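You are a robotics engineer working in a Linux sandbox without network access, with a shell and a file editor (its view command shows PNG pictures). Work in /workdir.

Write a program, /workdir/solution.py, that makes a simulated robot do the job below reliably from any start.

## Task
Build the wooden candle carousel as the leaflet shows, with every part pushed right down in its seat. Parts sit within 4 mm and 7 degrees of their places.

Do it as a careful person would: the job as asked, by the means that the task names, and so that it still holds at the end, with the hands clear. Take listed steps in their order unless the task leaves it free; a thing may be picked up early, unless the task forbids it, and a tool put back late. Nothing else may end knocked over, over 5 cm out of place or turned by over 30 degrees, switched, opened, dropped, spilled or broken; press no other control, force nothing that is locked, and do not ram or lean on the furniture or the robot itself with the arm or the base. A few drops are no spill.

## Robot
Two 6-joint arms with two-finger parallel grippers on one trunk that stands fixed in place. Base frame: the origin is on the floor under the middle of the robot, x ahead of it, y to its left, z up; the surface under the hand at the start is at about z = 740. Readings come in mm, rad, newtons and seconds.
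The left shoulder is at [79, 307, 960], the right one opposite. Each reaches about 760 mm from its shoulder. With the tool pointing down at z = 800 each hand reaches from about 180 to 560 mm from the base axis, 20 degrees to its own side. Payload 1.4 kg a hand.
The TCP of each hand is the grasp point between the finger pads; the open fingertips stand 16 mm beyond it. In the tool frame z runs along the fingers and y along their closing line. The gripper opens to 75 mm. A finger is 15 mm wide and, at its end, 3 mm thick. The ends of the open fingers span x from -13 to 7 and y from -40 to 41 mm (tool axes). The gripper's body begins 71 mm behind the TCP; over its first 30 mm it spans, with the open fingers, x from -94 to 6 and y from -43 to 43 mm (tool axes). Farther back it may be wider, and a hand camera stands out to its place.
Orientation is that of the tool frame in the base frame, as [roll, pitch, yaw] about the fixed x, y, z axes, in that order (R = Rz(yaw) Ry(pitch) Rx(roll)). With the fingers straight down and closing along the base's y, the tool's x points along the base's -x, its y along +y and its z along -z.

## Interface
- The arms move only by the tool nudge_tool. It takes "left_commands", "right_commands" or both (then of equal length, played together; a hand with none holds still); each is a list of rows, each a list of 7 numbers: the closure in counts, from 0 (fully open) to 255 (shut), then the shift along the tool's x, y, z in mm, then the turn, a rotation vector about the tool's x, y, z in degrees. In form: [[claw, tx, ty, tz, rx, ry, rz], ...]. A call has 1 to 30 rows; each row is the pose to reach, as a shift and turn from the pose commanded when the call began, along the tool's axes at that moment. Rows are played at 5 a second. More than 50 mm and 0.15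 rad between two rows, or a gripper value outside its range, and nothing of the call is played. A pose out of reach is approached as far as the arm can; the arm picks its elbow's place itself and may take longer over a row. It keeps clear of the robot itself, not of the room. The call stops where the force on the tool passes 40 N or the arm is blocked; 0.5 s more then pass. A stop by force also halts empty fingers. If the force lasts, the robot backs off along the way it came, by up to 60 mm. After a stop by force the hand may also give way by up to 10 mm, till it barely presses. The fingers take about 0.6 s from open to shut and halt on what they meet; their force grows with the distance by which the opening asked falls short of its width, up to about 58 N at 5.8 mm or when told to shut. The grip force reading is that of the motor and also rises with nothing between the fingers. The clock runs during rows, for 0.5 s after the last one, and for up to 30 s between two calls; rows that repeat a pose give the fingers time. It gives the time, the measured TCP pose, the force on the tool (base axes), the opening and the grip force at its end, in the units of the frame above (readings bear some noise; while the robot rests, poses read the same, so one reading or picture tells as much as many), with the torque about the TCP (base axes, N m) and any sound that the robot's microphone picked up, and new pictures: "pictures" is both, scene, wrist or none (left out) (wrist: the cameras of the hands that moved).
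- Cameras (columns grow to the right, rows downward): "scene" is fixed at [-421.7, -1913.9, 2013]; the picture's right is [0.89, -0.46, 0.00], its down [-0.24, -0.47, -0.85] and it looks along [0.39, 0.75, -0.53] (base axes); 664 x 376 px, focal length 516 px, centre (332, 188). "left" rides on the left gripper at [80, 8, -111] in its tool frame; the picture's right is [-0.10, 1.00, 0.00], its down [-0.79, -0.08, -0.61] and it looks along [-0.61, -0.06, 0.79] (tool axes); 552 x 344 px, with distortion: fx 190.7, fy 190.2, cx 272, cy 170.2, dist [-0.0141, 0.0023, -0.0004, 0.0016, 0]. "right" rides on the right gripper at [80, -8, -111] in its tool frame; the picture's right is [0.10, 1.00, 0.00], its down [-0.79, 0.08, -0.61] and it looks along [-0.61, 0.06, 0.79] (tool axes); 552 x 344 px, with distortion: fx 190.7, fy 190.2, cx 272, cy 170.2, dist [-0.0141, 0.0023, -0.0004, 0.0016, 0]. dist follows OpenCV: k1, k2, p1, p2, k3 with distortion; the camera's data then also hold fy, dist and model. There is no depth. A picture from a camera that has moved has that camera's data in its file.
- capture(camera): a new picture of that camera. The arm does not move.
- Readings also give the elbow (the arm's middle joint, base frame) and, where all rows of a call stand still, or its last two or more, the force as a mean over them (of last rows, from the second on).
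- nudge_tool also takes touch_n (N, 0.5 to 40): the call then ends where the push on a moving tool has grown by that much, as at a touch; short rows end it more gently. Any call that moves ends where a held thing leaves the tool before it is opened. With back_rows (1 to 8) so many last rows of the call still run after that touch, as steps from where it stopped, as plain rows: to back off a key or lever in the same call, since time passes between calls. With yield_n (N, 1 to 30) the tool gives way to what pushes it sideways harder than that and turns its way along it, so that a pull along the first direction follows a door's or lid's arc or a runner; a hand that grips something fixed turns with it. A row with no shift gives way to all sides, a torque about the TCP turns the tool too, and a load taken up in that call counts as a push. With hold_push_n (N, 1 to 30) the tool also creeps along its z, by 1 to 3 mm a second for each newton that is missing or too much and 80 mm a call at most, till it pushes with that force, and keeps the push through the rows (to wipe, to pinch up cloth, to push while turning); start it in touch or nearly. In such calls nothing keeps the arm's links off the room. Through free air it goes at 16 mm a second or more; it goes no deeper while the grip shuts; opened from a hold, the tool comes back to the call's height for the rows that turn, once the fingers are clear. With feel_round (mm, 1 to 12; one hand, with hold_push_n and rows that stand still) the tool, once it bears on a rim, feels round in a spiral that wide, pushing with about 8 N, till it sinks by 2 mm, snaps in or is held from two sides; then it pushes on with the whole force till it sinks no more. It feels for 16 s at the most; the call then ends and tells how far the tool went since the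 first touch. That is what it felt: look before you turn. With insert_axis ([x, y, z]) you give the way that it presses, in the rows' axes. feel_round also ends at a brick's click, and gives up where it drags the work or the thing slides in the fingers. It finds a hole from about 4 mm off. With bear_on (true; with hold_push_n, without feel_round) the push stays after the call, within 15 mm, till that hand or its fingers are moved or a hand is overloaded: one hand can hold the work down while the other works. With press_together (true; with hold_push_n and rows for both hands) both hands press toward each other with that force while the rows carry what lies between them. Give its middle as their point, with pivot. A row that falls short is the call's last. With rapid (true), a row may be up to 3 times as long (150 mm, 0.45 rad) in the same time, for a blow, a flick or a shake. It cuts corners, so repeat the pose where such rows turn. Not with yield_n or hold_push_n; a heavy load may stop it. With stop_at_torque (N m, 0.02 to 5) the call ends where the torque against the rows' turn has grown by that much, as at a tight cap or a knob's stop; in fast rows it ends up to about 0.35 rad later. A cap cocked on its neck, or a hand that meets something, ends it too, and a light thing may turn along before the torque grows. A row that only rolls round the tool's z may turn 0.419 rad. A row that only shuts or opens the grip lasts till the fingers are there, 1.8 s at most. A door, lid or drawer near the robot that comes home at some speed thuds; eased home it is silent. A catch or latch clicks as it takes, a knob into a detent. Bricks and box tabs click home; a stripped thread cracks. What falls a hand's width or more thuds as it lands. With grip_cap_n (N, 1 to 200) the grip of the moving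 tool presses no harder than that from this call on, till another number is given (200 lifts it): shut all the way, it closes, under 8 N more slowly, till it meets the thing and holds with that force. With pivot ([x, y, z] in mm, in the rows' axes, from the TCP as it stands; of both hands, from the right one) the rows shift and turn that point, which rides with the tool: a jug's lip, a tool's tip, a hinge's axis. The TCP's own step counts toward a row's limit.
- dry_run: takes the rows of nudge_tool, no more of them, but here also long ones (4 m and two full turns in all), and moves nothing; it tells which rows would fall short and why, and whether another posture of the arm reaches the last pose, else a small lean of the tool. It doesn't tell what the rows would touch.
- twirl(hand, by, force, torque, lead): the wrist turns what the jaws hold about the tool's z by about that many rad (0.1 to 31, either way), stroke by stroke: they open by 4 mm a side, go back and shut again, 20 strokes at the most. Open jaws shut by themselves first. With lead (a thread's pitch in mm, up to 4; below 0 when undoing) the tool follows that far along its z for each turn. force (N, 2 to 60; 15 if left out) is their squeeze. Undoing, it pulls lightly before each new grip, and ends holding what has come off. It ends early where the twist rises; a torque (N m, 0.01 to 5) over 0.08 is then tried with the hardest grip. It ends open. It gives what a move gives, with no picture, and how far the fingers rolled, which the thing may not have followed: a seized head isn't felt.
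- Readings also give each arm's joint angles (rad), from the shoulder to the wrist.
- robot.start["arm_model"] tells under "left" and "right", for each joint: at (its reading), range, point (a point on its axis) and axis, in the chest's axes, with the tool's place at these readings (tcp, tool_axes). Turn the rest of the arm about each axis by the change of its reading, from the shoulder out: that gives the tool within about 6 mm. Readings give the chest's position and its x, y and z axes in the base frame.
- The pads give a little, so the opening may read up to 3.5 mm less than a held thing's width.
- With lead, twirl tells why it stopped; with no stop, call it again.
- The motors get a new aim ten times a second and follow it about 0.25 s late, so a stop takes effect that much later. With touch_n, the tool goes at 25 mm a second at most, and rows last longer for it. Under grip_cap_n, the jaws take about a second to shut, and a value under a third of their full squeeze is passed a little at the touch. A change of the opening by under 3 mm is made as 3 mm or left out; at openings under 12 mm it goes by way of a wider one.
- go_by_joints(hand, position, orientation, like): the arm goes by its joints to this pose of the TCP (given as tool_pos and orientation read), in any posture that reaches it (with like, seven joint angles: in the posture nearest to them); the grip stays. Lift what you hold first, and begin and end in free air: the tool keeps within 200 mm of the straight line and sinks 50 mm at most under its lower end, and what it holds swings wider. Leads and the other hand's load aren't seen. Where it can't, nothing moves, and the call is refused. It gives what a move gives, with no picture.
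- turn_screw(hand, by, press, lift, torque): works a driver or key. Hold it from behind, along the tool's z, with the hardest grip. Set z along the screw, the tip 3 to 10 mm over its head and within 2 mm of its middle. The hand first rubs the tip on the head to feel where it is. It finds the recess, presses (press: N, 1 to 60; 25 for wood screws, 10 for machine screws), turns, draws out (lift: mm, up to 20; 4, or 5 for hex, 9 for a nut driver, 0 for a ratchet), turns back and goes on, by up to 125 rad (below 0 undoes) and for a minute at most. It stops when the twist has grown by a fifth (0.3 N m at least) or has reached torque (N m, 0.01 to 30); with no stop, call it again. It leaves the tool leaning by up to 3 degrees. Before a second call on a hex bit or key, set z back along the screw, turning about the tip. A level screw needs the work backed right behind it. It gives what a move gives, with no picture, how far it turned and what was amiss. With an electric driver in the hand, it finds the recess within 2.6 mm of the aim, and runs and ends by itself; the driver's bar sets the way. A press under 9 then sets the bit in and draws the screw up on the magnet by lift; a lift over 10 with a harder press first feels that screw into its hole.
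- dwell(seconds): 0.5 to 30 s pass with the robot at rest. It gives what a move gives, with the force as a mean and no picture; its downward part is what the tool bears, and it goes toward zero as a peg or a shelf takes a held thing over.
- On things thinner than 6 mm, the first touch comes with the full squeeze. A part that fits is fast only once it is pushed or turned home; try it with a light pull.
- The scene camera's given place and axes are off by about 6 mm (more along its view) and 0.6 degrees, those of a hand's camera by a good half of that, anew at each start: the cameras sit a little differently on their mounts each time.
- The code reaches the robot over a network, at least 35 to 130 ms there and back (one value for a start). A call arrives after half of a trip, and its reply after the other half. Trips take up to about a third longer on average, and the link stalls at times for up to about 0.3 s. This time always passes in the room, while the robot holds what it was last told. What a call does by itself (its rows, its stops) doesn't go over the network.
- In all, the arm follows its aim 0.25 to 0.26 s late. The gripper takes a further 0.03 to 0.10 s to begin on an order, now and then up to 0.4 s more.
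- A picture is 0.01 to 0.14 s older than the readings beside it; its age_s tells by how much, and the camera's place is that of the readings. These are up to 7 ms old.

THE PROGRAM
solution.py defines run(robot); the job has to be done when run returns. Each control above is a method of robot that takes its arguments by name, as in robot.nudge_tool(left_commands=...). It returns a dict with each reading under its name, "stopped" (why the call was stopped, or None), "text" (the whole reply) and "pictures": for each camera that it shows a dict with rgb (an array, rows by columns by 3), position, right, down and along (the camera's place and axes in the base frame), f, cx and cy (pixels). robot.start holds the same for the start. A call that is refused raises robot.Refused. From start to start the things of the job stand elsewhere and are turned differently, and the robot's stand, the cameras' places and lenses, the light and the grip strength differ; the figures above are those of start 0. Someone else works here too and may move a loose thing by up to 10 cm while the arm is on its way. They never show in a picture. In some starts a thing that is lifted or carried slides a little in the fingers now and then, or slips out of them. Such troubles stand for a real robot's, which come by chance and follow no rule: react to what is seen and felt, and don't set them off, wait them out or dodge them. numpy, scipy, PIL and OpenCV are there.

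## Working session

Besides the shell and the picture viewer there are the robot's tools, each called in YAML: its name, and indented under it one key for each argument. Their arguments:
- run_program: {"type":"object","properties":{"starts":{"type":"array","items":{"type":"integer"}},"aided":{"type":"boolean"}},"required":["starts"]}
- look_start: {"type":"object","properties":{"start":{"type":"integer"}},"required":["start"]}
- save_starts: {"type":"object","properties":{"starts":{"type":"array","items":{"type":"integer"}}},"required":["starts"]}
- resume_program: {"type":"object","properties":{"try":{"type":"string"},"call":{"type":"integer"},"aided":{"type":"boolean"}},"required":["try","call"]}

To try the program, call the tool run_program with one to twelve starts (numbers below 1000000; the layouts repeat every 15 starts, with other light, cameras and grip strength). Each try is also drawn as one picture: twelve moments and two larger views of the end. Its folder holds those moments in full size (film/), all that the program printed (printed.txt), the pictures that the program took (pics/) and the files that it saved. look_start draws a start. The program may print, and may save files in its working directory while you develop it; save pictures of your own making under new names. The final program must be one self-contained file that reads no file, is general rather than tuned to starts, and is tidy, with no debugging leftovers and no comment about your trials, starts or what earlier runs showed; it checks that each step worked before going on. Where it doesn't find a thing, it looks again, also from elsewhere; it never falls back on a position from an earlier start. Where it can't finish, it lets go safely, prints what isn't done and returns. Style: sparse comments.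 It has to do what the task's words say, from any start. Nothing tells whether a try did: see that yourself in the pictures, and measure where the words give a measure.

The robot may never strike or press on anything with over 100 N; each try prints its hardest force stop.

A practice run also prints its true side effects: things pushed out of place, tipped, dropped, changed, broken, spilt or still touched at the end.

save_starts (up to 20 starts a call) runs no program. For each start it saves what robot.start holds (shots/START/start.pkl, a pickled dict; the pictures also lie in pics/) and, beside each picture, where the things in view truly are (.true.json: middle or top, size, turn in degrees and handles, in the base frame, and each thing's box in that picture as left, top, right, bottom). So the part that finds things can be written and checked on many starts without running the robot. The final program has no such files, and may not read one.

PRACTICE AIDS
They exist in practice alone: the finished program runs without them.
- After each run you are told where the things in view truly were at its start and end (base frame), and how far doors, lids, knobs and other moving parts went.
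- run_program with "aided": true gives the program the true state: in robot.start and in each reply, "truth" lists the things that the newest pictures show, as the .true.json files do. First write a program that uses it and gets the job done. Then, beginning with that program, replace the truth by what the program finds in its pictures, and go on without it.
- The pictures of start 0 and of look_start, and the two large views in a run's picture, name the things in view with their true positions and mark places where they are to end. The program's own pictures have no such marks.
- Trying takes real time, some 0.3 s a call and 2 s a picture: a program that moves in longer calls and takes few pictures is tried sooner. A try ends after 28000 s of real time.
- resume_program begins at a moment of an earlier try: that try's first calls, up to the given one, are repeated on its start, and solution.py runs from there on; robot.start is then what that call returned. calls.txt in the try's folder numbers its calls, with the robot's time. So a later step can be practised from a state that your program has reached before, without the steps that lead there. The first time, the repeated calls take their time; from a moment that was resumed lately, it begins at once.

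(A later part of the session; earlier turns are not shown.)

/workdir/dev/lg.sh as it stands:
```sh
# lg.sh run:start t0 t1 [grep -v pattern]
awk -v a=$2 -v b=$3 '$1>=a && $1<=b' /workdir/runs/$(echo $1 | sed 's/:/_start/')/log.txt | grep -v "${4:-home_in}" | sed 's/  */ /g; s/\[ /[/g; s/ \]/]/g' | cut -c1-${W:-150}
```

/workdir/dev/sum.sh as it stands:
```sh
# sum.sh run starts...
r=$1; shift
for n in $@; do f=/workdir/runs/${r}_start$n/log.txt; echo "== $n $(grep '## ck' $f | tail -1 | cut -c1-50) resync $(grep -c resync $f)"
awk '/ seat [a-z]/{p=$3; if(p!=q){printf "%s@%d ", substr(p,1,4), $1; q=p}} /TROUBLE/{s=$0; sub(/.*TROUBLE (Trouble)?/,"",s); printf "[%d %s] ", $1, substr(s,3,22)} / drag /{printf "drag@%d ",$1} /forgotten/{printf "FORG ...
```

```bash
cd /workdir && cat src/00_head.py src/15_parts.py src/80_job.py
```

```text
"""Builds the candle carousel: spindle, turntable, trees, pillars, candles, crossbar, hub, vanes."""
import collections
import contextlib
import copy
import functools
import itertools

import cv2
import numpy as np
from scipy import ndimage
from scipy.linalg import block_diag
from scipy.spatial import ConvexHull, cKDTree
from scipy.spatial.transform import Rotation

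UP = np.array([0.0, 0.0, 1.0])
EX, EY = np.eye(3)[:2]
ORIGIN = np.zeros(3)
DEG = np.pi / 180
TABLE = 740.0
SIDES = ("left", "right")
RANDOM = np.random.default_rng(0)


# ---------------------------------------------------------------- geometry

def unit(v):
    v = np.asarray(v, float)
    return v / np.maximum(np.linalg.norm(v, axis=-1, keepdims=True), 1e-12)


def norm(v):
    return np.sqrt((np.asarray(v, float) ** 2).sum(-1))


def skew(v):
    m = np.zeros(v.shape[:-1] + (3, 3))
    m[..., 2, 1], m[..., 0, 2], m[..., 1, 0] = v[..., 0], v[..., 1], v[..., 2]
    return m - m.swapaxes(-1, -2)


def rotation(v):
    v = np.asarray(v, float)
    a = np.maximum(norm(v), 1e-12)[..., None, None]
    k = skew(v) / a
    return np.eye(3) + np.sin(a) * k + (1 - np.cos(a)) * (k @ k)


def rotvec(R):
    return Rotation.from_matrix(R.reshape(-1, 3, 3)).as_rotvec().reshape(R.shape[:-1])


def pose(p=(0, 0, 0), R=np.eye(3)):
    p = np.asarray(p, float)
    T = np.zeros(np.broadcast_shapes(p.shape[:-1], R.shape[:-2]) + (4, 4))
    T[..., :3, :3], T[..., :3, 3], T[..., 3, 3] = R, p, 1
    return T


def turn(axis, angle):
    return pose(R=rotation(np.multiply.outer(angle, axis)))


def inv(T):
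    Rt = T[..., :3, :3].swapaxes(-1, -2)
    return pose(-(Rt @ T[..., :3, 3:])[..., 0], Rt)


def apply(T, P):
    P = np.asarray(P, float)
    if P.ndim == 1:
        return T[..., :3, :3] @ P + T[..., :3, 3]
    return P @ T[..., :3, :3].swapaxes(-1, -2) + T[..., None, :3, 3]


def moved(T, twist):
    """T shifted and turned about its own origin, along the outer axes."""
    return pose(T[..., :3, 3] + twist[..., :3], rotation(twist[..., 3:]) @ T[..., :3, :3])


def offset(T, origin):
    return np.concatenate([T[..., :3, 3] - origin[..., :3, 3],
                           rotvec(T[..., :3, :3] @ origin[..., :3, :3].swapaxes(-1, -2))], -1)


def shifted(T, d):
    return pose(d) @ T


def wrap(a):
    return (a + np.pi) % (2 * np.pi) - np.pi


def aimed(heading, tilt):
    """Tool orientation with level jaws, the fingers leaning by tilt toward heading."""
    return turn(UP, heading) @ turn(EY, np.pi - np.asarray(tilt))


# ---------------------------------------------------------------- the kit

def slab(x, y, height, corner):
    cuts = (0, corner), (0.3 * corner, 0.3 * corner), (corner, 0)
    return Block([(sx * (x - a), sy * (y - b), z) for sx in (-1, 1) for sy in (-1, 1) for a, b in cuts for z in (0, height)])


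def spokes(count, radius, z):
    return [turn(UP, 2 * np.pi * k / count) @ pose([radius, 0, z]) for k in range(count)]


class Part(Shape):
    """A shape of the kit. It looks the same in so many turns about z (0 for a round one)."""

    def __init__(self, name, turns, solids, holes=()):
        super().__init__(solids, holes)
        self.name, self.turns = name, turns


CUPS = [pose([x, y, 30.5]) for x in (-49.5, 49.5) for y in (-58, 58)]
PILLAR_HOLES, TREE_HOLES, VANE_HOLES = spokes(2, 78, 20), spokes(3, 34, 8.5), spokes(6, 21, 14.7)
BOARD_HOLES = [pose([48 * k - 120, -13, 24]) for k in range(6)]
BLADE = pose([0, 0, 7.35]) @ turn(EX, 30 * DEG)

BASE = Part("base", 2, [Round([(98, 0), (98, 20)]), Round([(8.9, 20), (8.9, 35.5)])]
            + [Round([(10, 20), (10, 30.5)], at=c[:2, 3]) for c in CUPS],
            [round_hole([0, 0, 35.5], 4.2)] + [round_hole(h[:3, 3], 6) for h in PILLAR_HOLES]
            + [round_hole(c[:3, 3], 7.4) for c in CUPS])
SPINDLE = Part("spindle", 0, [Round([(3.9, 0), (3.9, 186), (2.7, 189)]), Round([(8.9, 34.7), (8.9, 38.8)])])
TURNTABLE = Part("turntable", 3, [Round([(50, 8.3), (50, 8.5)], WHITE), Round([(50, 0), (50, 8.3)]), Round([(11.9, 8.5), (11.9, 27)])],
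                 [round_hole([0, 0, 27], 4.2)] + [round_hole(h[:3, 3], 3.4, WHITE) for h in TREE_HOLES])
TREE = Part("tree", 0, [Round([(3.15, 0), (3.15, 8)]), Round([(7.7, 8), (7.7, 13)]), Round([(13, 13), (8, 28.5)], GREEN),
                        Round([(10.6, 28.5), (5.4, 43.7)], GREEN), Round([(7.7, 43.7), (1, 62)], GREEN)])
PILLAR = Part("pillar", 0, [Round([(5.7, 0), (5.7, 14)]), Round([(8.9, 14), (8.9, 24), (7.1, 27)]),
                            Round([(7.1, 27), (8.8, 30), (7.1, 33.5)]), Round([(7.1, 33.5), (8.9, 43), (8.9, 101), (7, 112)]),
                            Round([(7, 112), (8.6, 115.5), (7, 118.5)]), Round([(7, 118.5), (8.8, 122), (8.8, 134.4)]),
                            Round([(4.9, 134.4), (4.9, 149), (3.6, 151)])])
CANDLE = Part("candle", 0, [Round([(6.85, 0), (6.85, 62), (2.5, 69)], RED)])
CROSSBAR = Part("crossbar", 2, [slab(92, 12, 14, 8)],
                [round_hole([x, 0, 14], r) for x, r in ((-78, 5.3), (0, 4.75), (78, 5.3))])
HUB = Part("hub", 6, [Round([(29, 0), (29, 14.7)], RED), Round([(9, 14.7), (9, 23.7), (4.9, 28)]),
                      Round([(4.9, 28), (6.9, 33.4), (3.7, 39)])], [square_hole(h, 8, RED) for h in VANE_HOLES])
VANE = Part("vane", 1, [box((-3.75, 3.75), (-3.75, 3.75), (-14, 0)), box((-3.75, 45.7), (-4.73, 4.73), (0, 12.7)),
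                        Block(apply(BLADE, [(x, s * w, z) for x, w in ((30, 8.1), (84.2, 20.2), (90.2, 13.2))
                                            for s in (-1, 1) for z in (-1.5, 1.5)]))])
BOARD = Part("board", 1, [slab(146, 31, 24, 3)], [square_hole(h, 8.5) for h in BOARD_HOLES])
RACK = Part("rack", 1, [slab(126, 52, 24, 3)], [round_hole([x, -30, 24], 3.5) for x in (-52, 0, 52)])
STORED = {SPINDLE: (RACK, [pose([0, y, 4]) for y in (-30, 30)]),
          PILLAR: (RACK, [pose([x, y, 10]) for x in (-52, 52) for y in (-30, 30)]),
          CANDLE: (RACK, [pose([x, y, 4]) for x in (-104, 104) for y in (-30, 30)]),
          VANE: (BOARD, [turn(UP, a) @ h @ pose(UP * 1.7) @ turn(UP, b * DEG)
                         for h in BOARD_HOLES for a in (0, np.pi) for b in (-90, 90)])}
KIT = {BASE: 1, RACK: 1, BOARD: 1, SPINDLE: 1, PILLAR: 2, CANDLE: 4, TURNTABLE: 1, HUB: 1, TREE: 3, CROSSBAR: 1, VANE: 6}


def resting(part, up, above=0.0):
    """The part on the table, with this one of its directions upward."""
    up = unit(up)
    T = pose(R=rotation(unit(np.cross(up, UP) + 1e-9 * EX) * np.arccos(up[2]))) @ pose(-part.middle)
    return shifted(T, UP * (TABLE + above - apply(T, part.corners)[:, 2].min()))


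ON_BLADE, ON_SIDE, ON_BACK = np.array([(-0.213, -0.489, 0.846), (0.139, -0.988, 0.069), (0, 0.27, -0.96)])
UPSIDE_DOWN = pose(UP * 13.7) @ turn(EX, np.pi)
LYING = {TREE: (1, 0, -0.14), CANDLE: EX, PILLAR: EX, SPINDLE: (1, 0, 0.035)}
TIPS = {VANE: np.array([0, 0, -14.0])}


class Step:
    """A step of the leaflet: the seats of a part in its holder, how far it travels into them, and the last push (N)."""

    def __init__(self, part, holder, seats, depth, push, guides):
        self.part, self.holder, self.seats, self.depth, self.push, self.guides = part, holder, seats, depth, push, guides
        count = {CROSSBAR: 2, VANE: 1}.get(part, 36)
        self.turns, self.lift = turn(UP, 2 * np.pi * np.arange(count) / count), depth + 16
        more = {TURNTABLE: [UP * 27], CROSSBAR: [(-78, 0, 16.6), (78, 0, 16.6)]}.get(part, [])
        self.mouths = np.array([TIPS.get(part, ORIGIN) + UP * depth, *more])


def sunk(holes, depth):
    return [hole @ pose(-UP * depth) for hole in holes]


STEPS = [Step(SPINDLE, BASE, [pose(UP * 4.3)], 31.2, 7, [BASE]),
         Step(TURNTABLE, BASE, [pose(UP * 43.2)], 150, 4, [BASE, SPINDLE]),
         Step(TREE, TURNTABLE, sunk(TREE_HOLES, 8), 8, 6, [BASE, TURNTABLE, SPINDLE, TREE]),
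         Step(PILLAR, BASE, sunk(PILLAR_HOLES, 14), 14, 8, [BASE]),
         Step(CANDLE, BASE, sunk(CUPS, 10.5), 10.5, 8, [BASE]),
         Step(CROSSBAR, BASE, [pose(UP * 140.4)], 53, 7, [BASE, SPINDLE, PILLAR]),
         Step(HUB, BASE, [pose(UP * 172)], 21.3, 5, [BASE, SPINDLE, CROSSBAR]),
         Step(VANE, HUB, VANE_HOLES, 14, 5, [BASE, HUB, VANE])]
STEP_OF = {step.part: step for step in STEPS}
PEGS = {SPINDLE: (0.15, 1.8, 3), TREE: (0.17, 1.4, 2), PILLAR: (0.15, 2, 3), CANDLE: (0.15, 2, 2.5)}  # lean, lead (mm), push (N)
WHEELS = TURNTABLE, HUB
BUILT = {s.part: (s.holder, [seat @ T for seat in s.seats for T in s.turns[:36 // s.part.turns if s.part in WHEELS else 1]]) for s in STEPS}


# ---------------------------------------------------------------- the job

GOOD, FAIR = 5, 9
PATIENCE = 20


class Job(Fitter):
    """Works through the leaflet."""

    def __init__(self, robot):
        arms = [Arm(robot, side) for side in SIDES]
        arms[0].other, arms[1].other = arms[::-1]
        super().__init__(arms, None)
        self.effort, self.given_up, self.settled = collections.Counter(), set(), False

    def start(self):
        views = survey(self.arms)
        for arm in self.arms:
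            arm.cast = colour_cast([view for view in views if view.chain is arm])
        self.world = World(self.arms, calibrate(self.arms, views))
        self.take_stock(views)

    def loose(self, part):
        return [t for t in self.world.all(part) if t.seat is None]

    def burdens(self, thing):
        """The loose things that lie on this one."""
        raised = inv(shifted(thing.place, np.outer([5, 12, 20, 30], UP)))
        return [t for t in self.world.things if t is not thing and t.seat is None and t.part not in (BASE, RACK, BOARD)
                and norm(t.middle - thing.middle) < t.part.radius + thing.part.radius + 30
                and thing.part.gap(apply(raised @ t.place, coarse(t.part, 2.5))).min() < 0]

    def any_way_round(self, step):
        """The part's seats for every turn of the turntable or hub that holds it."""
        base, = self.mounted(BASE)
        if step.holder is BASE:
            seats, cost = self.open_seats(step) if self.free_seats(step) else (step.seats[0] @ step.turns, np.zeros(len(step.turns)))
            return base.place @ seats, cost
        wheel = STEP_OF[step.holder]
        goals = ((base.place @ wheel.seats[0] @ wheel.turns[::2] @ step.seats[0])[:, None] @ step.turns[::2]).reshape(-1, 4, 4)
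        return goals, np.zeros(len(goals))

    def best_of(self, things, planner, enough):
        """The cheapest plan for one of the things."""
        best = Plan(), None
        for thing in things:
            best = min(best, (planner(thing), thing), key=lambda b: b[0].cost + (b[1].failures * 1.5 if b[1] else 0))
            if best[0].cost < enough:
                break
        return best

    def direct(self, step, things, goals, cost, ignored=()):
        return self.best_of(things, lambda t: carry_plan(self.rooms([t, *ignored]), t, goals, cost, step), GOOD - 1)

    def indirect(self, step, things, ignored=()):
        goals, cost = self.any_way_round(step)
        riders = self.mounted(step.part) if step.holder is not BASE else []
        return self.best_of(things, lambda t: fetch_plan(self.rooms([t, *ignored]), self.rooms([t, *ignored, *riders]), t, goals, cost), 12)

    def fetch(self, plan, thing):
        thing.failures += 0.5
        self.take(plan, thing)
        self.set_down(plan.arm, thing, plan)

    def clear_away(self, things):
        for thing in things:
            plan, _ = self.indirect(STEP_OF[thing.part], [thing])
            if plan.arm:
                return self.fetch(plan, thing) or True

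    def advance(self, step):
        """Does the next thing that brings a part of this step nearer to its seat."""
        holder, = self.mounted(step.holder)
        loose = self.loose(step.part)
        for thing in loose:
            if self.entered_seat(thing, step) is not None:
                plan = carry_plan(self.rooms([thing]), thing, thing.place[None], 0)
                if plan.arm:
                    self.take(plan, thing, 0)
                    return self.seat(thing, step)
        free = sorted((t for t in loose if not self.burdens(t)), key=lambda t: t.failures + t.middle[0] / 500)
        if not free and self.clear_away(self.burdens(loose[0])):
            return
        free = free or loose
        seats, cost = self.open_seats(step)
        plan, thing = self.direct(step, free, holder.place @ seats, cost)
        #D note("direct", show(plan, thing))
        riders = self.mounted(step.part) if step.holder is not BASE else []
        if plan.cost > GOOD and step.holder is not BASE:
            spun, _ = self.direct(step, free, *self.any_way_round(step), riders)
            #D note("spun", show(spun, _))
            if spun.cost < min(plan.cost - 2, FAIR):
                bearing = [np.arctan2(*(inv(holder.place) @ T)[1::-1, 3]) for T in [spun.goal, *holder.place @ seats]]
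                angle = min(wrap(bearing[0] - np.array(bearing[1:])), key=abs)
                if abs(angle) > 0.15:
                    return self.spin(holder, holder if step.holder is HUB else self.mounted(SPINDLE)[0], angle)
        if plan.cost > FAIR + 4 * (thing.failures if thing else 0):
            detour, other = self.indirect(step, free)
            #D note("fetch", show(detour, other))
            if detour.arm and detour.cost < plan.cost + 8:
                return self.fetch(detour, other)
        if plan.arm:
            thing.failures += 1
            self.take(plan, thing)
            return self.seat(thing, step)
        self.make_room(step, free)

    def make_room(self, step, things):
        """Where no grasp suits: looks closer, drags one of the things nearer or clears a neighbour away."""
        for thing in things:
            if not thing.studied:
                return self.study(thing)
        for thing in things:
            cost, *plan = self.drag_plan(thing)
            if cost < np.inf:
                return self.drag(thing, *plan)
        others = [t for t in self.world.things if t.seat is None and t.part in STEP_OF and 0 < norm(t.middle - things[0].middle) < 170]
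        others = sorted(others, key=lambda t: norm(t.middle - things[0].middle))[:4]
        if not self.clear_away([t for t in others if self.indirect(step, things[:1], [t])[0].arm] or others[:2]):
            raise Trouble("no grasp")

    def recover(self, step, trouble):
        """Gets both arms clear, and deals with what a hand holds or has lost."""
        for arm in self.arms:
            arm.sync()
        for arm in self.arms:
            thing = self.held(arm)
            if thing is None:
                if arm.claw == 255 and arm.opening > 2:
                    self.let_go(arm, opening_for(arm.opening))
                self.get_clear(arm)
            elif self.has_lost(arm) or self.see([arm.view()], [thing]).get(thing, 1) < 0.15 and arm.opening < 2.5:
                self.world.put(thing, shifted(thing.place, UP * (TABLE + 10 - thing.middle[2])), ON_TABLE)
                self.get_clear(arm)
                self.look_for(thing, [], reach=220, fallen=True)
            elif isinstance(trouble, Unfit) or thing.retries > 2 or not step or thing.part is not step.part or not self.mounted(BASE):
                thing.retries = 0
                self.get_clear(arm)
                self.set_down(arm, thing)
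            else:
                thing.retries += 1
                self.seat(thing, step)

    def next_step(self):
        """The first step that isn't done and can be."""
        for step in STEPS:
            if step.part.name not in self.given_up and self.free_seats(step):
                if all(part is step.part or part is BASE or not self.free_seats(STEP_OF[part]) for part in step.guides):
                    return step

    def inspect(self):
        """Looks from two sides whether all that was seated is still there."""
        for base in self.mounted(BASE):
            for arm in self.arms:
                T = self.viewpoint(arm, base.middle + UP * 90, 0, TABLE + 200)
                if T is not None:
                    self.travel(arm, T)
                    self.check(arm, base.middle)

    def build(self):
        trouble = None
        while True:
            step = self.next_step()
            stage = step and (step.part.name, len(self.free_seats(step)))
            self.effort[stage] += 1
            if self.effort[stage] > PATIENCE:
                if step is None:
                    return
                self.given_up.add(step.part.name)
                continue
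            try:
                if trouble or any(map(self.held, self.arms)):
                    last, trouble = trouble, None
                    self.recover(step, last)
                elif step is None:
                    self.inspect()
                    if self.next_step() is None:
                        return
                elif not self.mounted(BASE) or not self.loose(step.part):
                    self.effort[stage] += 4
                    self.search_table()
                elif step.part is SPINDLE and self.effort[stage] < 8 and not self.settled:
                    self.draw_near(*self.mounted(BASE))
                    self.settled = True
                else:
                    self.advance(step)
            except (Trouble, Stopped, ValueError, IndexError) as error:
                #D note("TROUBLE", repr(error) if not isinstance(error, (ValueError, IndexError)) else traceback.format_exc())
                trouble = error
            #D self.checkpoint()

    def put_down_anywhere(self, arm):
        """Lowers what the hand holds until it is about to touch, and lets go."""
        thing = self.held(arm)
        Q, slack = arm.solve(shifted(arm.place, np.outer(np.arange(0, 400, 4), -UP)))
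        free = np.cumprod((self.room(arm).gaps(Q, arm.opening, thing) > 0) & (slack > 0.01)).sum()
        if free:
            arm.move(list(Q[:free]))
        self.world.hand_over(thing, None)
        self.let_go(arm, opening_for(thing.width))

    def finish(self):
        """Takes the hands clear and tells what isn't done."""
        for arm in self.arms * 2:
            with contextlib.suppress(Trouble, Stopped):
                if self.held(arm):
                    self.put_down_anywhere(arm)
                self.get_clear(arm)
                self.park(arm)
        missing = [f"{step.part.name} ({len(self.free_seats(step))})" for step in STEPS if self.free_seats(step)]
        print("Not done: " + ", ".join(missing) if missing else "The carousel is built.")


def run(robot):
    job = Job(robot)
    try:
        job.start()
    except Stopped as error:
        return print("Nothing is done: the arms can't look over the table:", error)
    try:
        job.build()
    finally:
        job.finish()
```

```bash
cd /workdir && export OMP_NUM_THREADS=1 OPENBLAS_NUM_THREADS=1 && echo "dict(trouble=12,sim=2700,real=4800)" > dev/limits && python3 dev/build.py dev - && rm -rf /tmp/src_037 && cp -r src /tmp/src_037 && cat dev/build.py
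```

```text
3167 lines
# build.py final | dev [resume-state.pkl]
import sys,glob,re
def source(dev):
    out=[]
    for f in sorted(glob.glob('/workdir/src/*.py')):
        for l in open(f).read().split('\n'):
            if l.lstrip().startswith('#D '):
                if dev: out.append(l.replace('#D ','',1))
            else: out.append(l)
        out.append('')
    return re.sub(r'\n{4,}','\n\n\n','\n'.join(out)).rstrip('\n')+'\n'
if __name__=='__main__':
    dev=sys.argv[1]!='final'; s=source(dev)
    if dev: s+='\n\nRESUME=%r\n'%(sys.argv[2] if len(sys.argv)>2 and sys.argv[2]!='-' else None)+open('/workdir/dev/trace.py').read()+''.join(open(f).read() for f in sys.argv[3:])
    compile(s,'solution.py','exec'); open('/workdir/solution.py','w').write(s); print(len(s.split('\n')),'lines')
```

run_program:
  starts: [3,4,6,9,12,14,0,1,7]
  aided: true

```text
start 3: the program ran to its end; ended at 2033 s after 1564 calls; force stops 0; side effects: none; picture: runs/037_start3/film.png
truly, at the start (base frame, mm): carousel base middle [475.0, -100.0, 758.0], turned -90.0 degrees; spindle middle [461.0, 157.0, 839.0], turned -92.0 degrees; white turntable middle [605.0, 68.0, 753.0], turned -85.0 degrees; green tree middle [313.0, 302.0, 771.0], turned 157.0 degrees; green tree middle [555.0, 305.0, 771.0], turned -62.0 degrees; green tree middle [352.0, 174.0, 771.0], turned 43.0 degrees; turned pillar middle [465.0, 209.0, 825.0], turned -92.0 degrees; turned pillar middle [462.0, 105.0, 825.0], turned -92.0 degrees; crossbar middle [571.0, -394.0, 747.0], turned -84.0 degrees; red hub middle [762.0, 191.0, 759.0], turned 136.0 degrees; vane middle [628.0, -133.0, 747.0], turned -103.0 degrees; vane middle [405.0, -266.0, 769.0], turned -115.0 degrees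; vane middle [317.0, -34.0, 747.0], turned 113.0 degrees; vane middle [503.0, -299.0, 747.0], turned -102.0 degrees; vane middle [592.0, -443.0, 757.0], turned 166.0 degrees; vane middle [326.0, -390.0, 751.0], turned 128.0 degrees
truly, at the end (base frame, mm): carousel base middle [476.0, -101.0, 758.0], turned -91.0 degrees; spindle middle [475.0, -100.0, 839.0], turned -35.0 degrees; white turntable middle [476.0, -101.0, 797.0], turned 55.0 degrees; green tree middle [478.0, -67.0, 815.0], turned -126.0 degrees; green tree middle [445.0, -115.0, 815.0], turned 162.0 degrees; turned pillar middle [475.0, -179.0, 821.0], turned -121.0 degrees; turned pillar middle [477.0, -23.0, 821.0], turned -106.0 degrees; crossbar middle [476.0, -101.0, 887.0], turned 89.0 degrees; red hub middle [474.0, -99.0, 931.0], turned 110.0 degrees; vane middle [524.0, -140.0, 930.0], turned -40.0 degrees; vane middle [424.0, -59.0, 927.0], turned 140.0 degrees; vane middle [484.0, -36.0, 928.0], turned 80.0 degrees; vane middle [534.0, -77.0, 929.0], turned 20.0 degrees; vane middle [413.0, -122.0, 928.0], turned -160.0 degrees; vane middle [463.0, -163.0, 929.0], turned -100.0 degrees; red candle middle [418.0, -149.0, 794.0], turned -132.0 degrees
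The carousel is built.

start 4: the program ran to its end; ended at 506 s after 271 calls; force stops 0; side effects: wj mould bridge tipped; wj mould bridge was pushed out of place; wj mill post1 is still touched; picture: runs/037_start4/film.png
truly, at the start (base frame, mm): carousel base middle [452.0, -183.0, 758.0], turned 179.0 degrees; spindle middle [458.0, 68.0, 839.0], turned -90.0 degrees; white turntable middle [580.0, 33.0, 753.0], turned 79.0 degrees; green tree middle [379.0, 255.0, 771.0], turned -6.0 degrees; green tree middle [635.0, -92.0, 771.0], turned -11.0 degrees; green tree middle [349.0, -8.0, 771.0], turned 135.0 degrees; turned pillar middle [460.0, 120.0, 825.0], turned -90.0 degrees; turned pillar middle [460.0, 16.0, 825.0], turned -90.0 degrees; crossbar middle [561.0, -472.0, 747.0], turned -72.0 degrees; red hub middle [633.0, 168.0, 759.0], turned 47.0 degrees; vane middle [324.0, -376.0, 747.0], turned -4.0 degrees; vane middle [476.0, -367.0, 747.0], turned -105.0 degrees; vane middle [507.0, -627.0, 747.0], turned 75.0 degrees; vane middle [591.0, -547.0, 756.0], turned 104.0 degrees; vane middle [364.0, -499.0, 751.0], turned -105.0 degrees; vane middle [572.0, -457.0, 753.0], turned -170.0 degrees
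truly, at the end (base frame, mm): carousel base middle [330.0, -186.0, 758.0], turned 171.0 degrees; spindle middle [389.0, 200.0, 838.0], turned -105.0 degrees; white turntable middle [580.0, 33.0, 753.0], turned 79.0 degrees; green tree middle [635.0, -92.0, 771.0], turned -11.0 degrees; green tree middle [349.0, -8.0, 771.0], turned 135.0 degrees; turned pillar middle [368.0, 242.0, 825.0], turned -61.0 degrees; turned pillar middle [243.0, -144.0, 934.0], turned -108.0 degrees; crossbar middle [561.0, -472.0, 747.0], turned -72.0 degrees; red hub middle [633.0, 168.0, 759.0], turned 47.0 degrees; vane middle [324.0, -376.0, 747.0], turned -4.0 degrees; vane middle [476.0, -367.0, 747.0], turned -105.0 degrees; vane middle [507.0, -627.0, 747.0], turned 75.0 degrees; vane middle [591.0, -547.0, 756.0], turned 104.0 degrees; vane middle [364.0, -499.0, 751.0], turned -105.0 degrees; vane middle [572.0, -457.0, 753.0], turned -170.0 degrees; red candle middle [352.0, 291.0, 778.0], turned -72.0 degrees
stopped by file

start 6: the program ran to its end; ended at 2400 s after 1611 calls; force stops 0; side effects: none; picture: runs/037_start6/film.png
truly, at the start (base frame, mm): carousel base middle [525.0, 50.0, 758.0], turned -90.0 degrees; spindle middle [517.0, 315.0, 839.0], turned -93.0 degrees; white turntable middle [636.0, 277.0, 753.0], turned -106.0 degrees; green tree middle [600.0, 442.0, 771.0], turned 91.0 degrees; green tree middle [408.0, 190.0, 771.0], turned 172.0 degrees; green tree middle [353.0, -19.0, 771.0], turned 96.0 degrees; turned pillar middle [522.0, 367.0, 825.0], turned -93.0 degrees; turned pillar middle [517.0, 263.0, 825.0], turned -93.0 degrees; crossbar middle [296.0, -258.0, 747.0], turned 119.0 degrees; red hub middle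 [296.0, 282.0, 759.0], turned -117.0 degrees; vane middle [665.0, 25.0, 747.0], turned 75.0 degrees; vane middle [367.0, -84.0, 747.0], turned -31.0 degrees; vane middle [647.0, -102.0, 747.0], turned -27.0 degrees; vane middle [618.0, -270.0, 747.0], turned 151.0 degrees; vane middle [494.0, -400.0, 769.0], turned 36.0 degrees; vane middle [604.0, -391.0, 751.0], turned -126.0 degrees
truly, at the end (base frame, mm): carousel base middle [476.0, 55.0, 758.0], turned -92.0 degrees; spindle middle [474.0, 55.0, 839.0], turned -62.0 degrees; white turntable middle [475.0, 55.0, 797.0], turned -49.0 degrees; green tree middle [469.0, 89.0, 816.0], turned 39.0 degrees; green tree middle [507.0, 44.0, 816.0], turned -107.0 degrees; green tree middle [450.0, 33.0, 815.0], turned 165.0 degrees; turned pillar middle [473.0, -23.0, 822.0], turned -103.0 degrees; turned pillar middle [477.0, 133.0, 822.0], turned -103.0 degrees; crossbar middle [474.0, 55.0, 887.0], turned -92.0 degrees; red hub middle [471.0, 54.0, 931.0], turned 130.0 degrees; vane middle [483.0, -10.0, 929.0], turned -80.0 degrees; vane middle [312.0, 399.0, 751.0], turned 19.0 degrees; vane middle [396.0, -60.0, 751.0], turned -35.0 degrees; vane middle [411.0, 75.0, 924.0], turned 160.0 degrees; vane middle [422.0, 12.0, 925.0], turned -140.0 degrees; vane middle [461.0, 117.0, 928.0], turned 100.0 degrees
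Not done: vane (2)

start 9: the program ran to its end; ended at 2185 s after 1545 calls; force stops 0; side effects: none; picture: runs/037_start9/film.png
truly, at the start (base frame, mm): carousel base middle [519.0, 14.0, 758.0], turned -99.0 degrees; spindle middle [358.0, 282.0, 839.0], turned -91.0 degrees; white turntable middle [495.0, 217.0, 753.0], turned -79.0 degrees; green tree middle [442.0, 433.0, 771.0], turned -113.0 degrees; green tree middle [574.0, 394.0, 771.0], turned -58.0 degrees; green tree middle [307.0, 65.0, 771.0], turned -138.0 degrees; turned pillar middle [361.0, 334.0, 825.0], turned -91.0 degrees; turned pillar middle [359.0, 230.0, 825.0], turned -91.0 degrees; crossbar middle [659.0, -373.0, 747.0], turned -106.0 degrees; red hub middle [642.0, 294.0, 759.0], turned -123.0 degrees; vane middle [321.0, -51.0, 747.0], turned -73.0 degrees; vane middle [595.0, -165.0, 747.0], turned 107.0 degrees; vane middle [608.0, -289.0, 751.0], turned 110.0 degrees; vane middle [346.0, -275.0, 747.0], turned -120.0 degrees; vane middle [350.0, -400.0, 751.0], turned 39.0 degrees; vane middle [478.0, -406.0, 754.0], turned 104.0 degrees
truly, at the end (base frame, mm): carousel base middle [453.0, 32.0, 758.0], turned -99.0 degrees; spindle middle [454.0, 31.0, 839.0], turned 149.0 degrees; white turntable middle [453.0, 31.0, 797.0], turned -136.0 degrees; green tree middle [444.0, -2.0, 816.0], turned -98.0 degrees; green tree middle [430.0, 56.0, 816.0], turned 92.0 degrees; turned pillar middle [442.0, -46.0, 821.0], turned -144.0 degrees; turned pillar middle [465.0, 109.0, 821.0], turned -119.0 degrees; crossbar middle [453.0, 31.0, 887.0], turned -99.0 degrees; red hub middle [455.0, 31.0, 931.0], turned 138.0 degrees; vane middle [517.0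, 18.0, 928.0], turned -12.0 degrees; vane middle [475.0, -30.0, 928.0], turned -72.0 degrees; vane middle [411.0, -17.0, 929.0], turned -132.0 degrees; vane middle [435.0, 92.0, 928.0], turned 108.0 degrees; vane middle [498.0, 79.0, 928.0], turned 48.0 degrees; vane middle [391.0, 45.0, 929.0], turned 168.0 degrees; red candle middle [388.0, -8.0, 794.0], turned -129.0 degrees
The carousel is built.

start 12: the program ran to its end; ended at 1958 s after 1392 calls; force stops 0; side effects: none; picture: runs/037_start12/film.png
truly, at the start (base frame, mm): carousel base middle [449.0, -198.0, 758.0], turned -76.0 degrees; spindle middle [475.0, 65.0, 839.0], turned -89.0 degrees; white turntable middle [570.0, -9.0, 753.0], turned -90.0 degrees; green tree middle [496.0, 212.0, 771.0], turned -11.0 degrees; green tree middle [338.0, 107.0, 771.0], turned -1.0 degrees; green tree middle [563.0, 192.0, 771.0], turned -109.0 degrees; turned pillar middle [476.0, 117.0, 825.0], turned -89.0 degrees; turned pillar middle [478.0, 13.0, 825.0], turned -89.0 degrees; crossbar middle [566.0, -474.0, 747.0], turned -76.0 degrees; red hub middle [651.0, 140.0, 759.0], turned 49.0 degrees; vane middle [342.0, -391.0, 748.0], turned 32.0 degrees; vane middle [617.0, -613.0, 747.0], turned -116.0 degrees; vane middle [544.0, -407.0, 761.0], turned -15.0 degrees; vane middle [644.0, -479.0, 747.0], turned -101.0 degrees; vane middle [446.0, -676.0, 751.0], turned -35.0 degrees; vane middle [340.0, -575.0, 751.0], turned 37.0 degrees
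truly, at the end (base frame, mm): carousel base middle [337.0, -182.0, 758.0], turned -76.0 degrees; white turntable middle [337.0, -183.0, 797.0], turned -49.0 degrees; green tree middle [311.0, -205.0, 815.0], turned 130.0 degrees; green tree middle [330.0, -150.0, 816.0], turned 9.0 degrees; turned pillar middle [357.0, -258.0, 821.0], turned -88.0 degrees; turned pillar middle [318.0, -107.0, 821.0], turned -110.0 degrees; crossbar middle [337.0, -183.0, 887.0], turned 104.0 degrees; red hub middle [338.0, -184.0, 931.0], turned -113.0 degrees; vane middle [345.0, -248.0, 928.0], turned -83.0 degrees; vane middle [330.0, -120.0, 929.0], turned 97.0 degrees; vane middle [279.0, -159.0, 929.0], turned 157.0 degrees; vane middle [397.0, -210.0, 928.0], turned -23.0 degrees; vane middle [286.0, -223.0, 928.0], turned -143.0 degrees; vane middle [389.0, -146.0, 929.0], turned 37.0 degrees; red candle middle [293.0, -244.0, 794.0], turned -125.0 degrees; red candle middle [269.0, -149.0, 794.0], turned -16.0 degrees
The carousel is built.

start 14: the program ran to its end; ended at 1797 s after 1314 calls; force stops 0; side effects: none; picture: runs/037_start14/film.png
truly, at the start (base frame, mm): carousel base middle [514.0, -135.0, 758.0], turned -104.0 degrees; spindle middle [509.0, 126.0, 839.0], turned -92.0 degrees; white turntable middle [606.0, 73.0, 753.0], turned 91.0 degrees; green tree middle [423.0, 286.0, 771.0], turned -100.0 degrees; green tree middle [328.0, 200.0, 771.0], turned -76.0 degrees; green tree middle [333.0, -66.0, 771.0], turned 69.0 degrees; turned pillar middle [512.0, 178.0, 825.0], turned -92.0 degrees; turned pillar middle [509.0, 74.0, 825.0], turned -92.0 degrees; crossbar middle [550.0, -400.0, 747.0], turned -90.0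 degrees; red hub middle [705.0, 182.0, 759.0], turned 144.0 degrees; vane middle [508.0, -325.0, 747.0], turned 64.0 degrees; vane middle [337.0, -379.0, 747.0], turned -87.0 degrees; vane middle [620.0, -368.0, 747.0], turned 7.0 degrees; vane middle [561.0, -527.0, 747.0], turned -47.0 degrees; vane middle [349.0, -504.0, 751.0], turned 61.0 degrees; vane middle [400.0, -627.0, 751.0], turned 98.0 degrees
truly, at the end (base frame, mm): carousel base middle [460.0, -141.0, 758.0], turned -98.0 degrees; spindle middle [461.0, -140.0, 839.0], turned -78.0 degrees; white turntable middle [460.0, -141.0, 797.0], turned 115.0 degrees; green tree middle [491.0, -127.0, 815.0], turned -10.0 degrees; green tree middle [457.0, -175.0, 816.0], turned -53.0 degrees; green tree middle [432.0, -122.0, 816.0], turned 126.0 degrees; turned pillar middle [450.0, -219.0, 821.0], turned -125.0 degrees; turned pillar middle [470.0, -64.0, 821.0], turned -105.0 degrees; crossbar middle [460.0, -141.0, 887.0], turned 83.0 degrees; red hub middle [462.0, -139.0, 931.0], turned -26.0 degrees; vane middle [397.0, -144.0, 929.0], turned -176.0 degrees; vane middle [433.0, -197.0, 929.0], turned -116.0 degrees; vane middle [490.0, -81.0, 927.0], turned 64.0 degrees; vane middle [425.0, -86.0, 928.0], turned 124.0 degrees; vane middle [526.0, -135.0, 928.0], turned 4.0 degrees; vane middle [498.0, -193.0, 929.0], turned -56.0 degrees
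The carousel is built.

start 0: the program ran to its end; ended at 1578 s after 1131 calls; force stops 0; side effects: none; picture: runs/037_start0/film.png
truly, at the start (base frame, mm): carousel base middle [397.0, -146.0, 758.0], turned 84.0 degrees; spindle middle [458.0, 118.0, 839.0], turned -90.0 degrees; white turntable middle [565.0, 50.0, 753.0], turned -87.0 degrees; green tree middle [637.0, 231.0, 771.0], turned -64.0 degrees; green tree middle [592.0, 187.0, 771.0], turned -2.0 degrees; green tree middle [331.0, 38.0, 771.0], turned 51.0 degrees; turned pillar middle [460.0, 170.0, 825.0], turned -90.0 degrees; turned pillar middle [460.0, 66.0, 825.0], turned -90.0 degrees; crossbar middle [550.0, -400.0, 747.0], turned -90.0 degrees; red hub middle [488.0, 296.0, 759.0], turned 165.0 degrees; vane middle [448.0, -308.0, 768.0], turned 0.0 degrees; vane middle [448.0, -356.0, 768.0], turned 0.0 degrees; vane middle [336.0, -376.0, 747.0], turned -82.0 degrees; vane middle [503.0, -578.0, 747.0], turned 131.0 degrees; vane middle [615.0, -343.0, 747.0], turned 49.0 degrees; vane middle [580.0, -488.0, 754.0], turned 126.0 degrees
truly, at the end (base frame, mm): carousel base middle [328.0, -147.0, 758.0], turned 90.0 degrees; spindle middle [329.0, -146.0, 839.0], turned -55.0 degrees; white turntable middle [328.0, -147.0, 797.0], turned -19.0 degrees; green tree middle [317.0, -179.0, 816.0], turned 152.0 degrees; green tree middle [306.0, -121.0, 816.0], turned 100.0 degrees; turned pillar middle [328.0, -225.0, 821.0], turned -80.0 degrees; turned pillar middle [328.0, -69.0, 821.0], turned -138.0 degrees; crossbar middle [328.0, -147.0, 887.0], turned 90.0 degrees; red hub middle [330.0, -145.0, 931.0], turned 130.0 degrees; vane middle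 [319.0, -81.0, 927.0], turned 100.0 degrees; vane middle [340.0, -208.0, 930.0], turned -81.0 degrees; vane middle [379.0, -104.0, 927.0], turned 39.0 degrees; vane middle [269.0, -122.0, 928.0], turned 160.0 degrees; vane middle [390.0, -167.0, 928.0], turned -21.0 degrees; vane middle [280.0, -185.0, 930.0], turned -140.0 degrees; red candle middle [270.0, -195.0, 794.0], turned -171.0 degrees
The carousel is built.

start 1: the program ran to its end; ended at 1566 s after 1124 calls; force stops 0; side effects: none; picture: runs/037_start1/film.png
truly, at the start (base frame, mm): carousel base middle [448.0, -127.0, 758.0], turned -108.0 degrees; spindle middle [464.0, 151.0, 839.0], turned -86.0 degrees; white turntable middle [604.0, 71.0, 753.0], turned -180.0 degrees; green tree middle [311.0, 152.0, 771.0], turned -165.0 degrees; green tree middle [326.0, 228.0, 771.0], turned 155.0 degrees; green tree middle [321.0, 43.0, 771.0], turned -66.0 degrees; turned pillar middle [463.0, 203.0, 825.0], turned -86.0 degrees; turned pillar middle [470.0, 99.0, 825.0], turned -86.0 degrees; crossbar middle [641.0, -290.0, 747.0], turned -85.0 degrees; red hub middle [575.0, 196.0, 759.0], turned -126.0 degrees; vane middle [474.0, -304.0, 768.0], turned 1.0 degrees; vane middle [582.0, -385.0, 747.0], turned 69.0 degrees; vane middle [443.0, -592.0, 760.0], turned 32.0 degrees; vane middle [478.0, -448.0, 768.0], turned 1.0 degrees; vane middle [560.0, -521.0, 747.0], turned -174.0 degrees; vane middle [327.0, -410.0, 747.0], turned -175.0 degrees
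truly, at the end (base frame, mm): carousel base middle [336.0, -116.0, 758.0], turned -102.0 degrees; spindle middle [336.0, -117.0, 839.0], turned -137.0 degrees; white turntable middle [336.0, -116.0, 797.0], turned -168.0 degrees; green tree middle [310.0, -139.0, 815.0], turned -168.0 degrees; green tree middle [368.0, -127.0, 816.0], turned -178.0 degrees; green tree middle [328.0, -83.0, 816.0], turned -72.0 degrees; turned pillar middle [353.0, -40.0, 821.0], turned -124.0 degrees; turned pillar middle [320.0, -193.0, 821.0], turned -52.0 degrees; crossbar middle [337.0, -117.0, 887.0], turned -102.0 degrees; red hub middle [335.0, -119.0, 931.0], turned -176.0 degrees; vane middle [389.0, -83.0, 929.0], turned 34.0 degrees; vane middle [331.0, -54.0, 929.0], turned 94.0 degrees; vane middle [340.0, -183.0, 928.0], turned -86.0 degrees; vane middle [393.0, -147.0, 928.0], turned -26.0 degrees; vane middle [277.0, -91.0, 928.0], turned 154.0 degrees; vane middle [282.0, -155.0, 928.0], turned -146.0 degrees
The carousel is built.

start 7: the program ran to its end; ended at 1729 s after 1164 calls; force stops 0; side effects: none; picture: runs/037_start7/film.png
truly, at the start (base frame, mm): carousel base middle [430.0, -208.0, 758.0], turned -89.0 degrees; spindle middle [458.0, 68.0, 839.0], turned -90.0 degrees; white turntable middle [654.0, 151.0, 753.0], turned 98.0 degrees; green tree middle [354.0, 194.0, 771.0], turned 179.0 degrees; green tree middle [578.0, -67.0, 771.0], turned -8.0 degrees; green tree middle [327.0, 109.0, 771.0], turned -100.0 degrees; turned pillar middle [460.0, 120.0, 825.0], turned -90.0 degrees; turned pillar middle [460.0, 16.0, 825.0], turned -90.0 degrees; crossbar middle [635.0, -221.0, 747.0], turned -100.0 degrees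; red hub middle [539.0, 188.0, 759.0], turned 141.0 degrees; vane middle [335.0, -369.0, 747.0], turned 8.0 degrees; vane middle [504.0, -386.0, 747.0], turned -141.0 degrees; vane middle [321.0, -527.0, 747.0], turned 138.0 degrees; vane middle [599.0, -469.0, 747.0], turned 59.0 degrees; vane middle [507.0, -656.0, 751.0], turned -16.0 degrees; vane middle [497.0, -554.0, 751.0], turned -81.0 degrees
truly, at the end (base frame, mm): carousel base middle [319.0, -177.0, 758.0], turned -97.0 degrees; spindle middle [318.0, -177.0, 839.0], turned -178.0 degrees; white turntable middle [318.0, -177.0, 797.0], turned 26.0 degrees; green tree middle [337.0, -148.0, 816.0], turned 96.0 degrees; green tree middle [284.0, -174.0, 815.0], turned -165.0 degrees; turned pillar middle [328.0, -100.0, 821.0], turned -137.0 degrees; turned pillar middle [309.0, -254.0, 821.0], turned -97.0 degrees; crossbar middle [318.0, -177.0, 887.0], turned -97.0 degrees; red hub middle [543.0, -488.0, 759.0], turned 14.0 degrees; vane middle [247.0, -341.0, 747.0], turned 8.0 degrees; vane middle [504.0, -386.0, 747.0], turned -141.0 degrees; vane middle [527.0, -426.0, 760.0], turned 105.0 degrees; vane middle [596.0, -543.0, 747.0], turned 3.0 degrees; vane middle [507.0, -656.0, 751.0], turned -16.0 degrees; vane middle [497.0, -554.0, 751.0], turned -81.0 degrees; red candle middle [267.0, -122.0, 794.0], turned -148.0 degrees
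Not done: hub (1), vane (5)
```

```bash
cd /workdir && export OMP_NUM_THREADS=1 OPENBLAS_NUM_THREADS=1 && sh dev/sum.sh 037 3 4 6 9 12 14 0 1 7
```

```text
== 3 2008.7 ## ck 33 cpu 273 real 3363 rss 253 354 resync 5
spin@131 turn@201 tree@278 pill@508 [549 opped('stopped in row ] cand@672 Trou@742 [742 the seat doesn't suit ] cand@744 [977 a thing had to be look] cros@1027 drag@1122 hub@1178 vane@1233 [1948 a thing had to be look] 
== 4  505.9 ## ck 27 cpu 147 real 773 rss 188 350 resync 3
[161 no grasp')] [165 no grasp')] [169 no grasp')] [174 no grasp')] [178 no grasp')] [182 no grasp')] [186 no grasp')] [190 no grasp')] [194 no grasp')] FORGOT@267 [267 the fingers missed')] pill@308 [350 opped('stopped in row ] [359 opped('stopped in row ] Trou@505 [505 the seat doesn't suit ] 
== 6 2379.9 ## ck 53 cpu 399 real 4108 rss 166 352 resync 8
spin@184 turn@295 [297 opped('stopped in row ] tree@416 pill@660 [690 opped('stopped in row ] cand@793 Trou@860 [860 the seat doesn't suit ] cand@863 cros@1059 hub@1175 [1229 a thing had to be look] vane@1261 [1515 the fingers missed')] drag@1840 drag@1877 drag@1913 drag@1944 [2025 the fingers missed')] drag@2027 drag@2073 drag@2108 drag@2146 drag@2182 drag@2274 [2317 no grasp')] [2325 no grasp')] [2333 no grasp')] [2377 a thing had to be look] 
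== 9 2154.1 ## ck 40 cpu 271 real 3598 rss 255 348 resync 6
spin@162 turn@217 tree@284 pill@527 cand@674 Trou@825 [825 the seat doesn't suit ] cand@827 drag@1027 [1058 no grasp')] [1080 the grasp doesn't suit] drag@1082 drag@1113 cros@1168 hub@1289 vane@1346 [1893 opped('out of reach')] [1897 fit()] drag@2010 
== 12 1939.6 ## ck 32 cpu 297 real 3311 rss 254 362 resync 10
spin@178 turn@247 tree@317 [438 out of reach')] pill@612 cand@779 cros@1093 hub@1184 vane@1244 [1358 a thing had to be look] 
== 14 1768.0 ## ck 29 cpu 212 real 2972 rss 254 354 resync 0
spin@161 turn@256 tree@337 pill@551 cand@709 cros@1036 hub@1133 vane@1227 [1436 a thing had to be look] 
== 0 1561.9 ## ck 24 cpu 203 real 2786 rss 254 350 resync 1
spin@166 turn@229 tree@299 pill@581 cand@723 [837 it doesn't sit right")] cros@1075 hub@1174 vane@1228 
== 1 1552.1 ## ck 25 cpu 203 real 2565 rss 256 353 resync 5
spin@168 turn@240 tree@308 pill@565 cand@719 drag@964 cros@1023 hub@1103 vane@1162 [1214 a thing had to be look] 
== 7 1698.5 ## ck 35 cpu 325 real 2755 rss 248 358 resync 3
spin@164 turn@235 tree@307 pill@564 [591 opped('stopped in row ] cand@705 drag@967 [1000 the grasp doesn't suit] cros@1019 hub@1107 vane@1162 [1252 it doesn't sit right")] FORGOT@1309 [1309 a thing had to be look] [1352 a thing had to be look] [1506 a thing had to be look] FORGOT@1535 [1535 a thing had to be look] [1667 a thing had to be look] 
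```

```bash
cd /workdir && export OMP_NUM_THREADS=1 OPENBLAS_NUM_THREADS=1 && W=170 sh dev/lg.sh 037:4 0 520 'home_in\|see#\|homed\|  seen\|at grasp\|lookout\|sunk\|pressed\|eased\|resync' | head -120
```

```text
 84.2 base right c8.3 w18 at [0. 0. 40.] tilt 0->0 from [454. -177. 739.] to [328. -182. 739.] [2.6] [4.9 0.]
 84.2 grasp base right c8.3 w18 at [0. 0. 40.] tilt 0->0 from [454. -177. 739.] to [328. -182. 739.]
 128.3 width 17.1 of 17.8
 142.7 ## ck 1 cpu 68 real 245 rss 214 350
 142.7 direct none
 142.7 fetch none
 161.1 ## ck 2 cpu 71 real 267 rss 172 350
 161.1 direct none
 161.1 fetch none
 161.1 TROUBLE Trouble('no grasp')
 161.1 ## ck 3 cpu 73 real 270 rss 162 350
 165.5 ## ck 4 cpu 74 real 274 rss 127 350
 165.5 direct none
 165.5 fetch none
 165.5 TROUBLE Trouble('no grasp')
 165.5 ## ck 5 cpu 76 real 279 rss 162 350
 169.8 ## ck 6 cpu 76 real 283 rss 127 350
 169.8 direct none
 169.8 fetch none
 169.8 TROUBLE Trouble('no grasp')
 169.8 ## ck 7 cpu 79 real 288 rss 162 350
 174.1 ## ck 8 cpu 79 real 292 rss 127 350
 174.1 direct none
 174.1 fetch none
 174.1 TROUBLE Trouble('no grasp')
 174.1 ## ck 9 cpu 81 real 297 rss 162 350
 178.2 ## ck 10 cpu 81 real 300 rss 127 350
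 178.2 direct none
 178.2 fetch none
 178.2 TROUBLE Trouble('no grasp')
 178.2 ## ck 11 cpu 84 real 303 rss 162 350
 182.1 ## ck 12 cpu 84 real 307 rss 127 350
 182.1 direct none
 182.1 fetch none
 182.1 TROUBLE Trouble('no grasp')
 182.1 ## ck 13 cpu 86 real 311 rss 162 350
 186.2 ## ck 14 cpu 86 real 314 rss 127 350
 186.2 direct none
 186.2 fetch none
 186.2 TROUBLE Trouble('no grasp')
 186.2 ## ck 15 cpu 88 real 319 rss 162 350
 190.2 ## ck 16 cpu 88 real 322 rss 127 350
 190.2 direct none
 190.2 fetch none
 190.2 TROUBLE Trouble('no grasp')
 190.2 ## ck 17 cpu 91 real 325 rss 162 350
 194.1 ## ck 18 cpu 91 real 329 rss 127 350
 194.1 direct none
 194.1 fetch none
 194.1 TROUBLE Trouble('no grasp')
 194.1 ## ck 19 cpu 93 real 332 rss 162 350
 198.0 ## ck 20 cpu 93 real 336 rss 127 350
 198.0 direct left c1.9 w18 at [1. -0. 61.] tilt 33->60 from [475. 433. 769.] to [409. -193. 745.]
 198.0 grasp pillar left c1.9 w18 at [1. -0. 61.] tilt 33->60 from [475. 433. 769.] to [409. -193. 745.]
 217.9 width 0.0 of 17.7
 229.3 look for pillar [462.1 351.4 758.4]
 267.4 forgotten
 267.4 TROUBLE Trouble('the fingers missed')
 267.4 ## ck 21 cpu 120 real 445 rss 241 350
 276.5 ## ck 22 cpu 120 real 459 rss 131 350
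 276.5 direct left c3.1 w18 at [12. 0. 68.] tilt 22->67 from [473. 289. 749.] to [409. -193. 745.]
 276.5 grasp pillar left c3.1 w18 at [12. 0. 68.] tilt 22->67 from [473. 289. 749.] to [409. -193. 745.]
 306.5 width 17.4 of 17.5
 308.1 in hand [-0.7 0. 0.2 0.2 0.6 -0.1] 17.4
 308.1 seat pillar [408.6 -193.4 745.2] 0.3
 337.2 touch [-0.2 -0.5 -3.1] [-0.4 0.3 -0.2] Fz 2.8 w 17.1
 338.9 slid [-8.8 0.2 -12.3] [1.7 1.4 0.] Fz 3.9 w 17.1
 342.3 entered? [-5. -1.3 -13.3] [1.1 1.3 0.4] Fz 0.5 w 17.1
 350.1 REPLY ['stopped in row 10 (left hand): the arm was blocked; the commanded pose is now the measured one']
 350.1 TROUBLE Stopped('stopped in row 10 (left hand): the arm was blocked; the commanded pose is now the measured one')
 350.1 ## ck 23 cpu 125 real 577 rss 223 350
 351.8 seat pillar [409.1 -193.6 745.9] engaged
 359.9 REPLY ['stopped in row 6 (left hand): the arm was blocked; the commanded pose is now the measured one']
 359.9 TROUBLE Stopped('stopped in row 6 (left hand): the arm was blocked; the commanded pose is now the measured one')
 359.9 ## ck 24 cpu 126 real 596 rss 191 350
 361.6 seat pillar [408.7 -193.4 745.9] engaged
 374.9 ## ck 25 cpu 129 real 630 rss 220 350
 464.3 ## ck 26 cpu 142 real 735 rss 224 350
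 464.3 direct left c0.9 w18 at [-1. -1. 62.] tilt 52->53 from [392. 152. 749.] to [254. -171. 746.]
 464.3 grasp pillar left c0.9 w18 at [-1. -1. 62.] tilt 52->53 from [392. 152. 749.] to [254. -171. 746.]
 499.1 width 16.8 of 17.7
 500.7 in hand [-0.1 -0.2 2.5 -5.8 6.3 -0.] 16.8
 500.7 seat pillar [254. -171. 745.9] 0.0
 505.9 TROUBLE Trouble("the seat doesn't suit the grip any more")
 505.9 ## ck 27 cpu 147 real 773 rss 188 350
 505.9 END cpu 147
```

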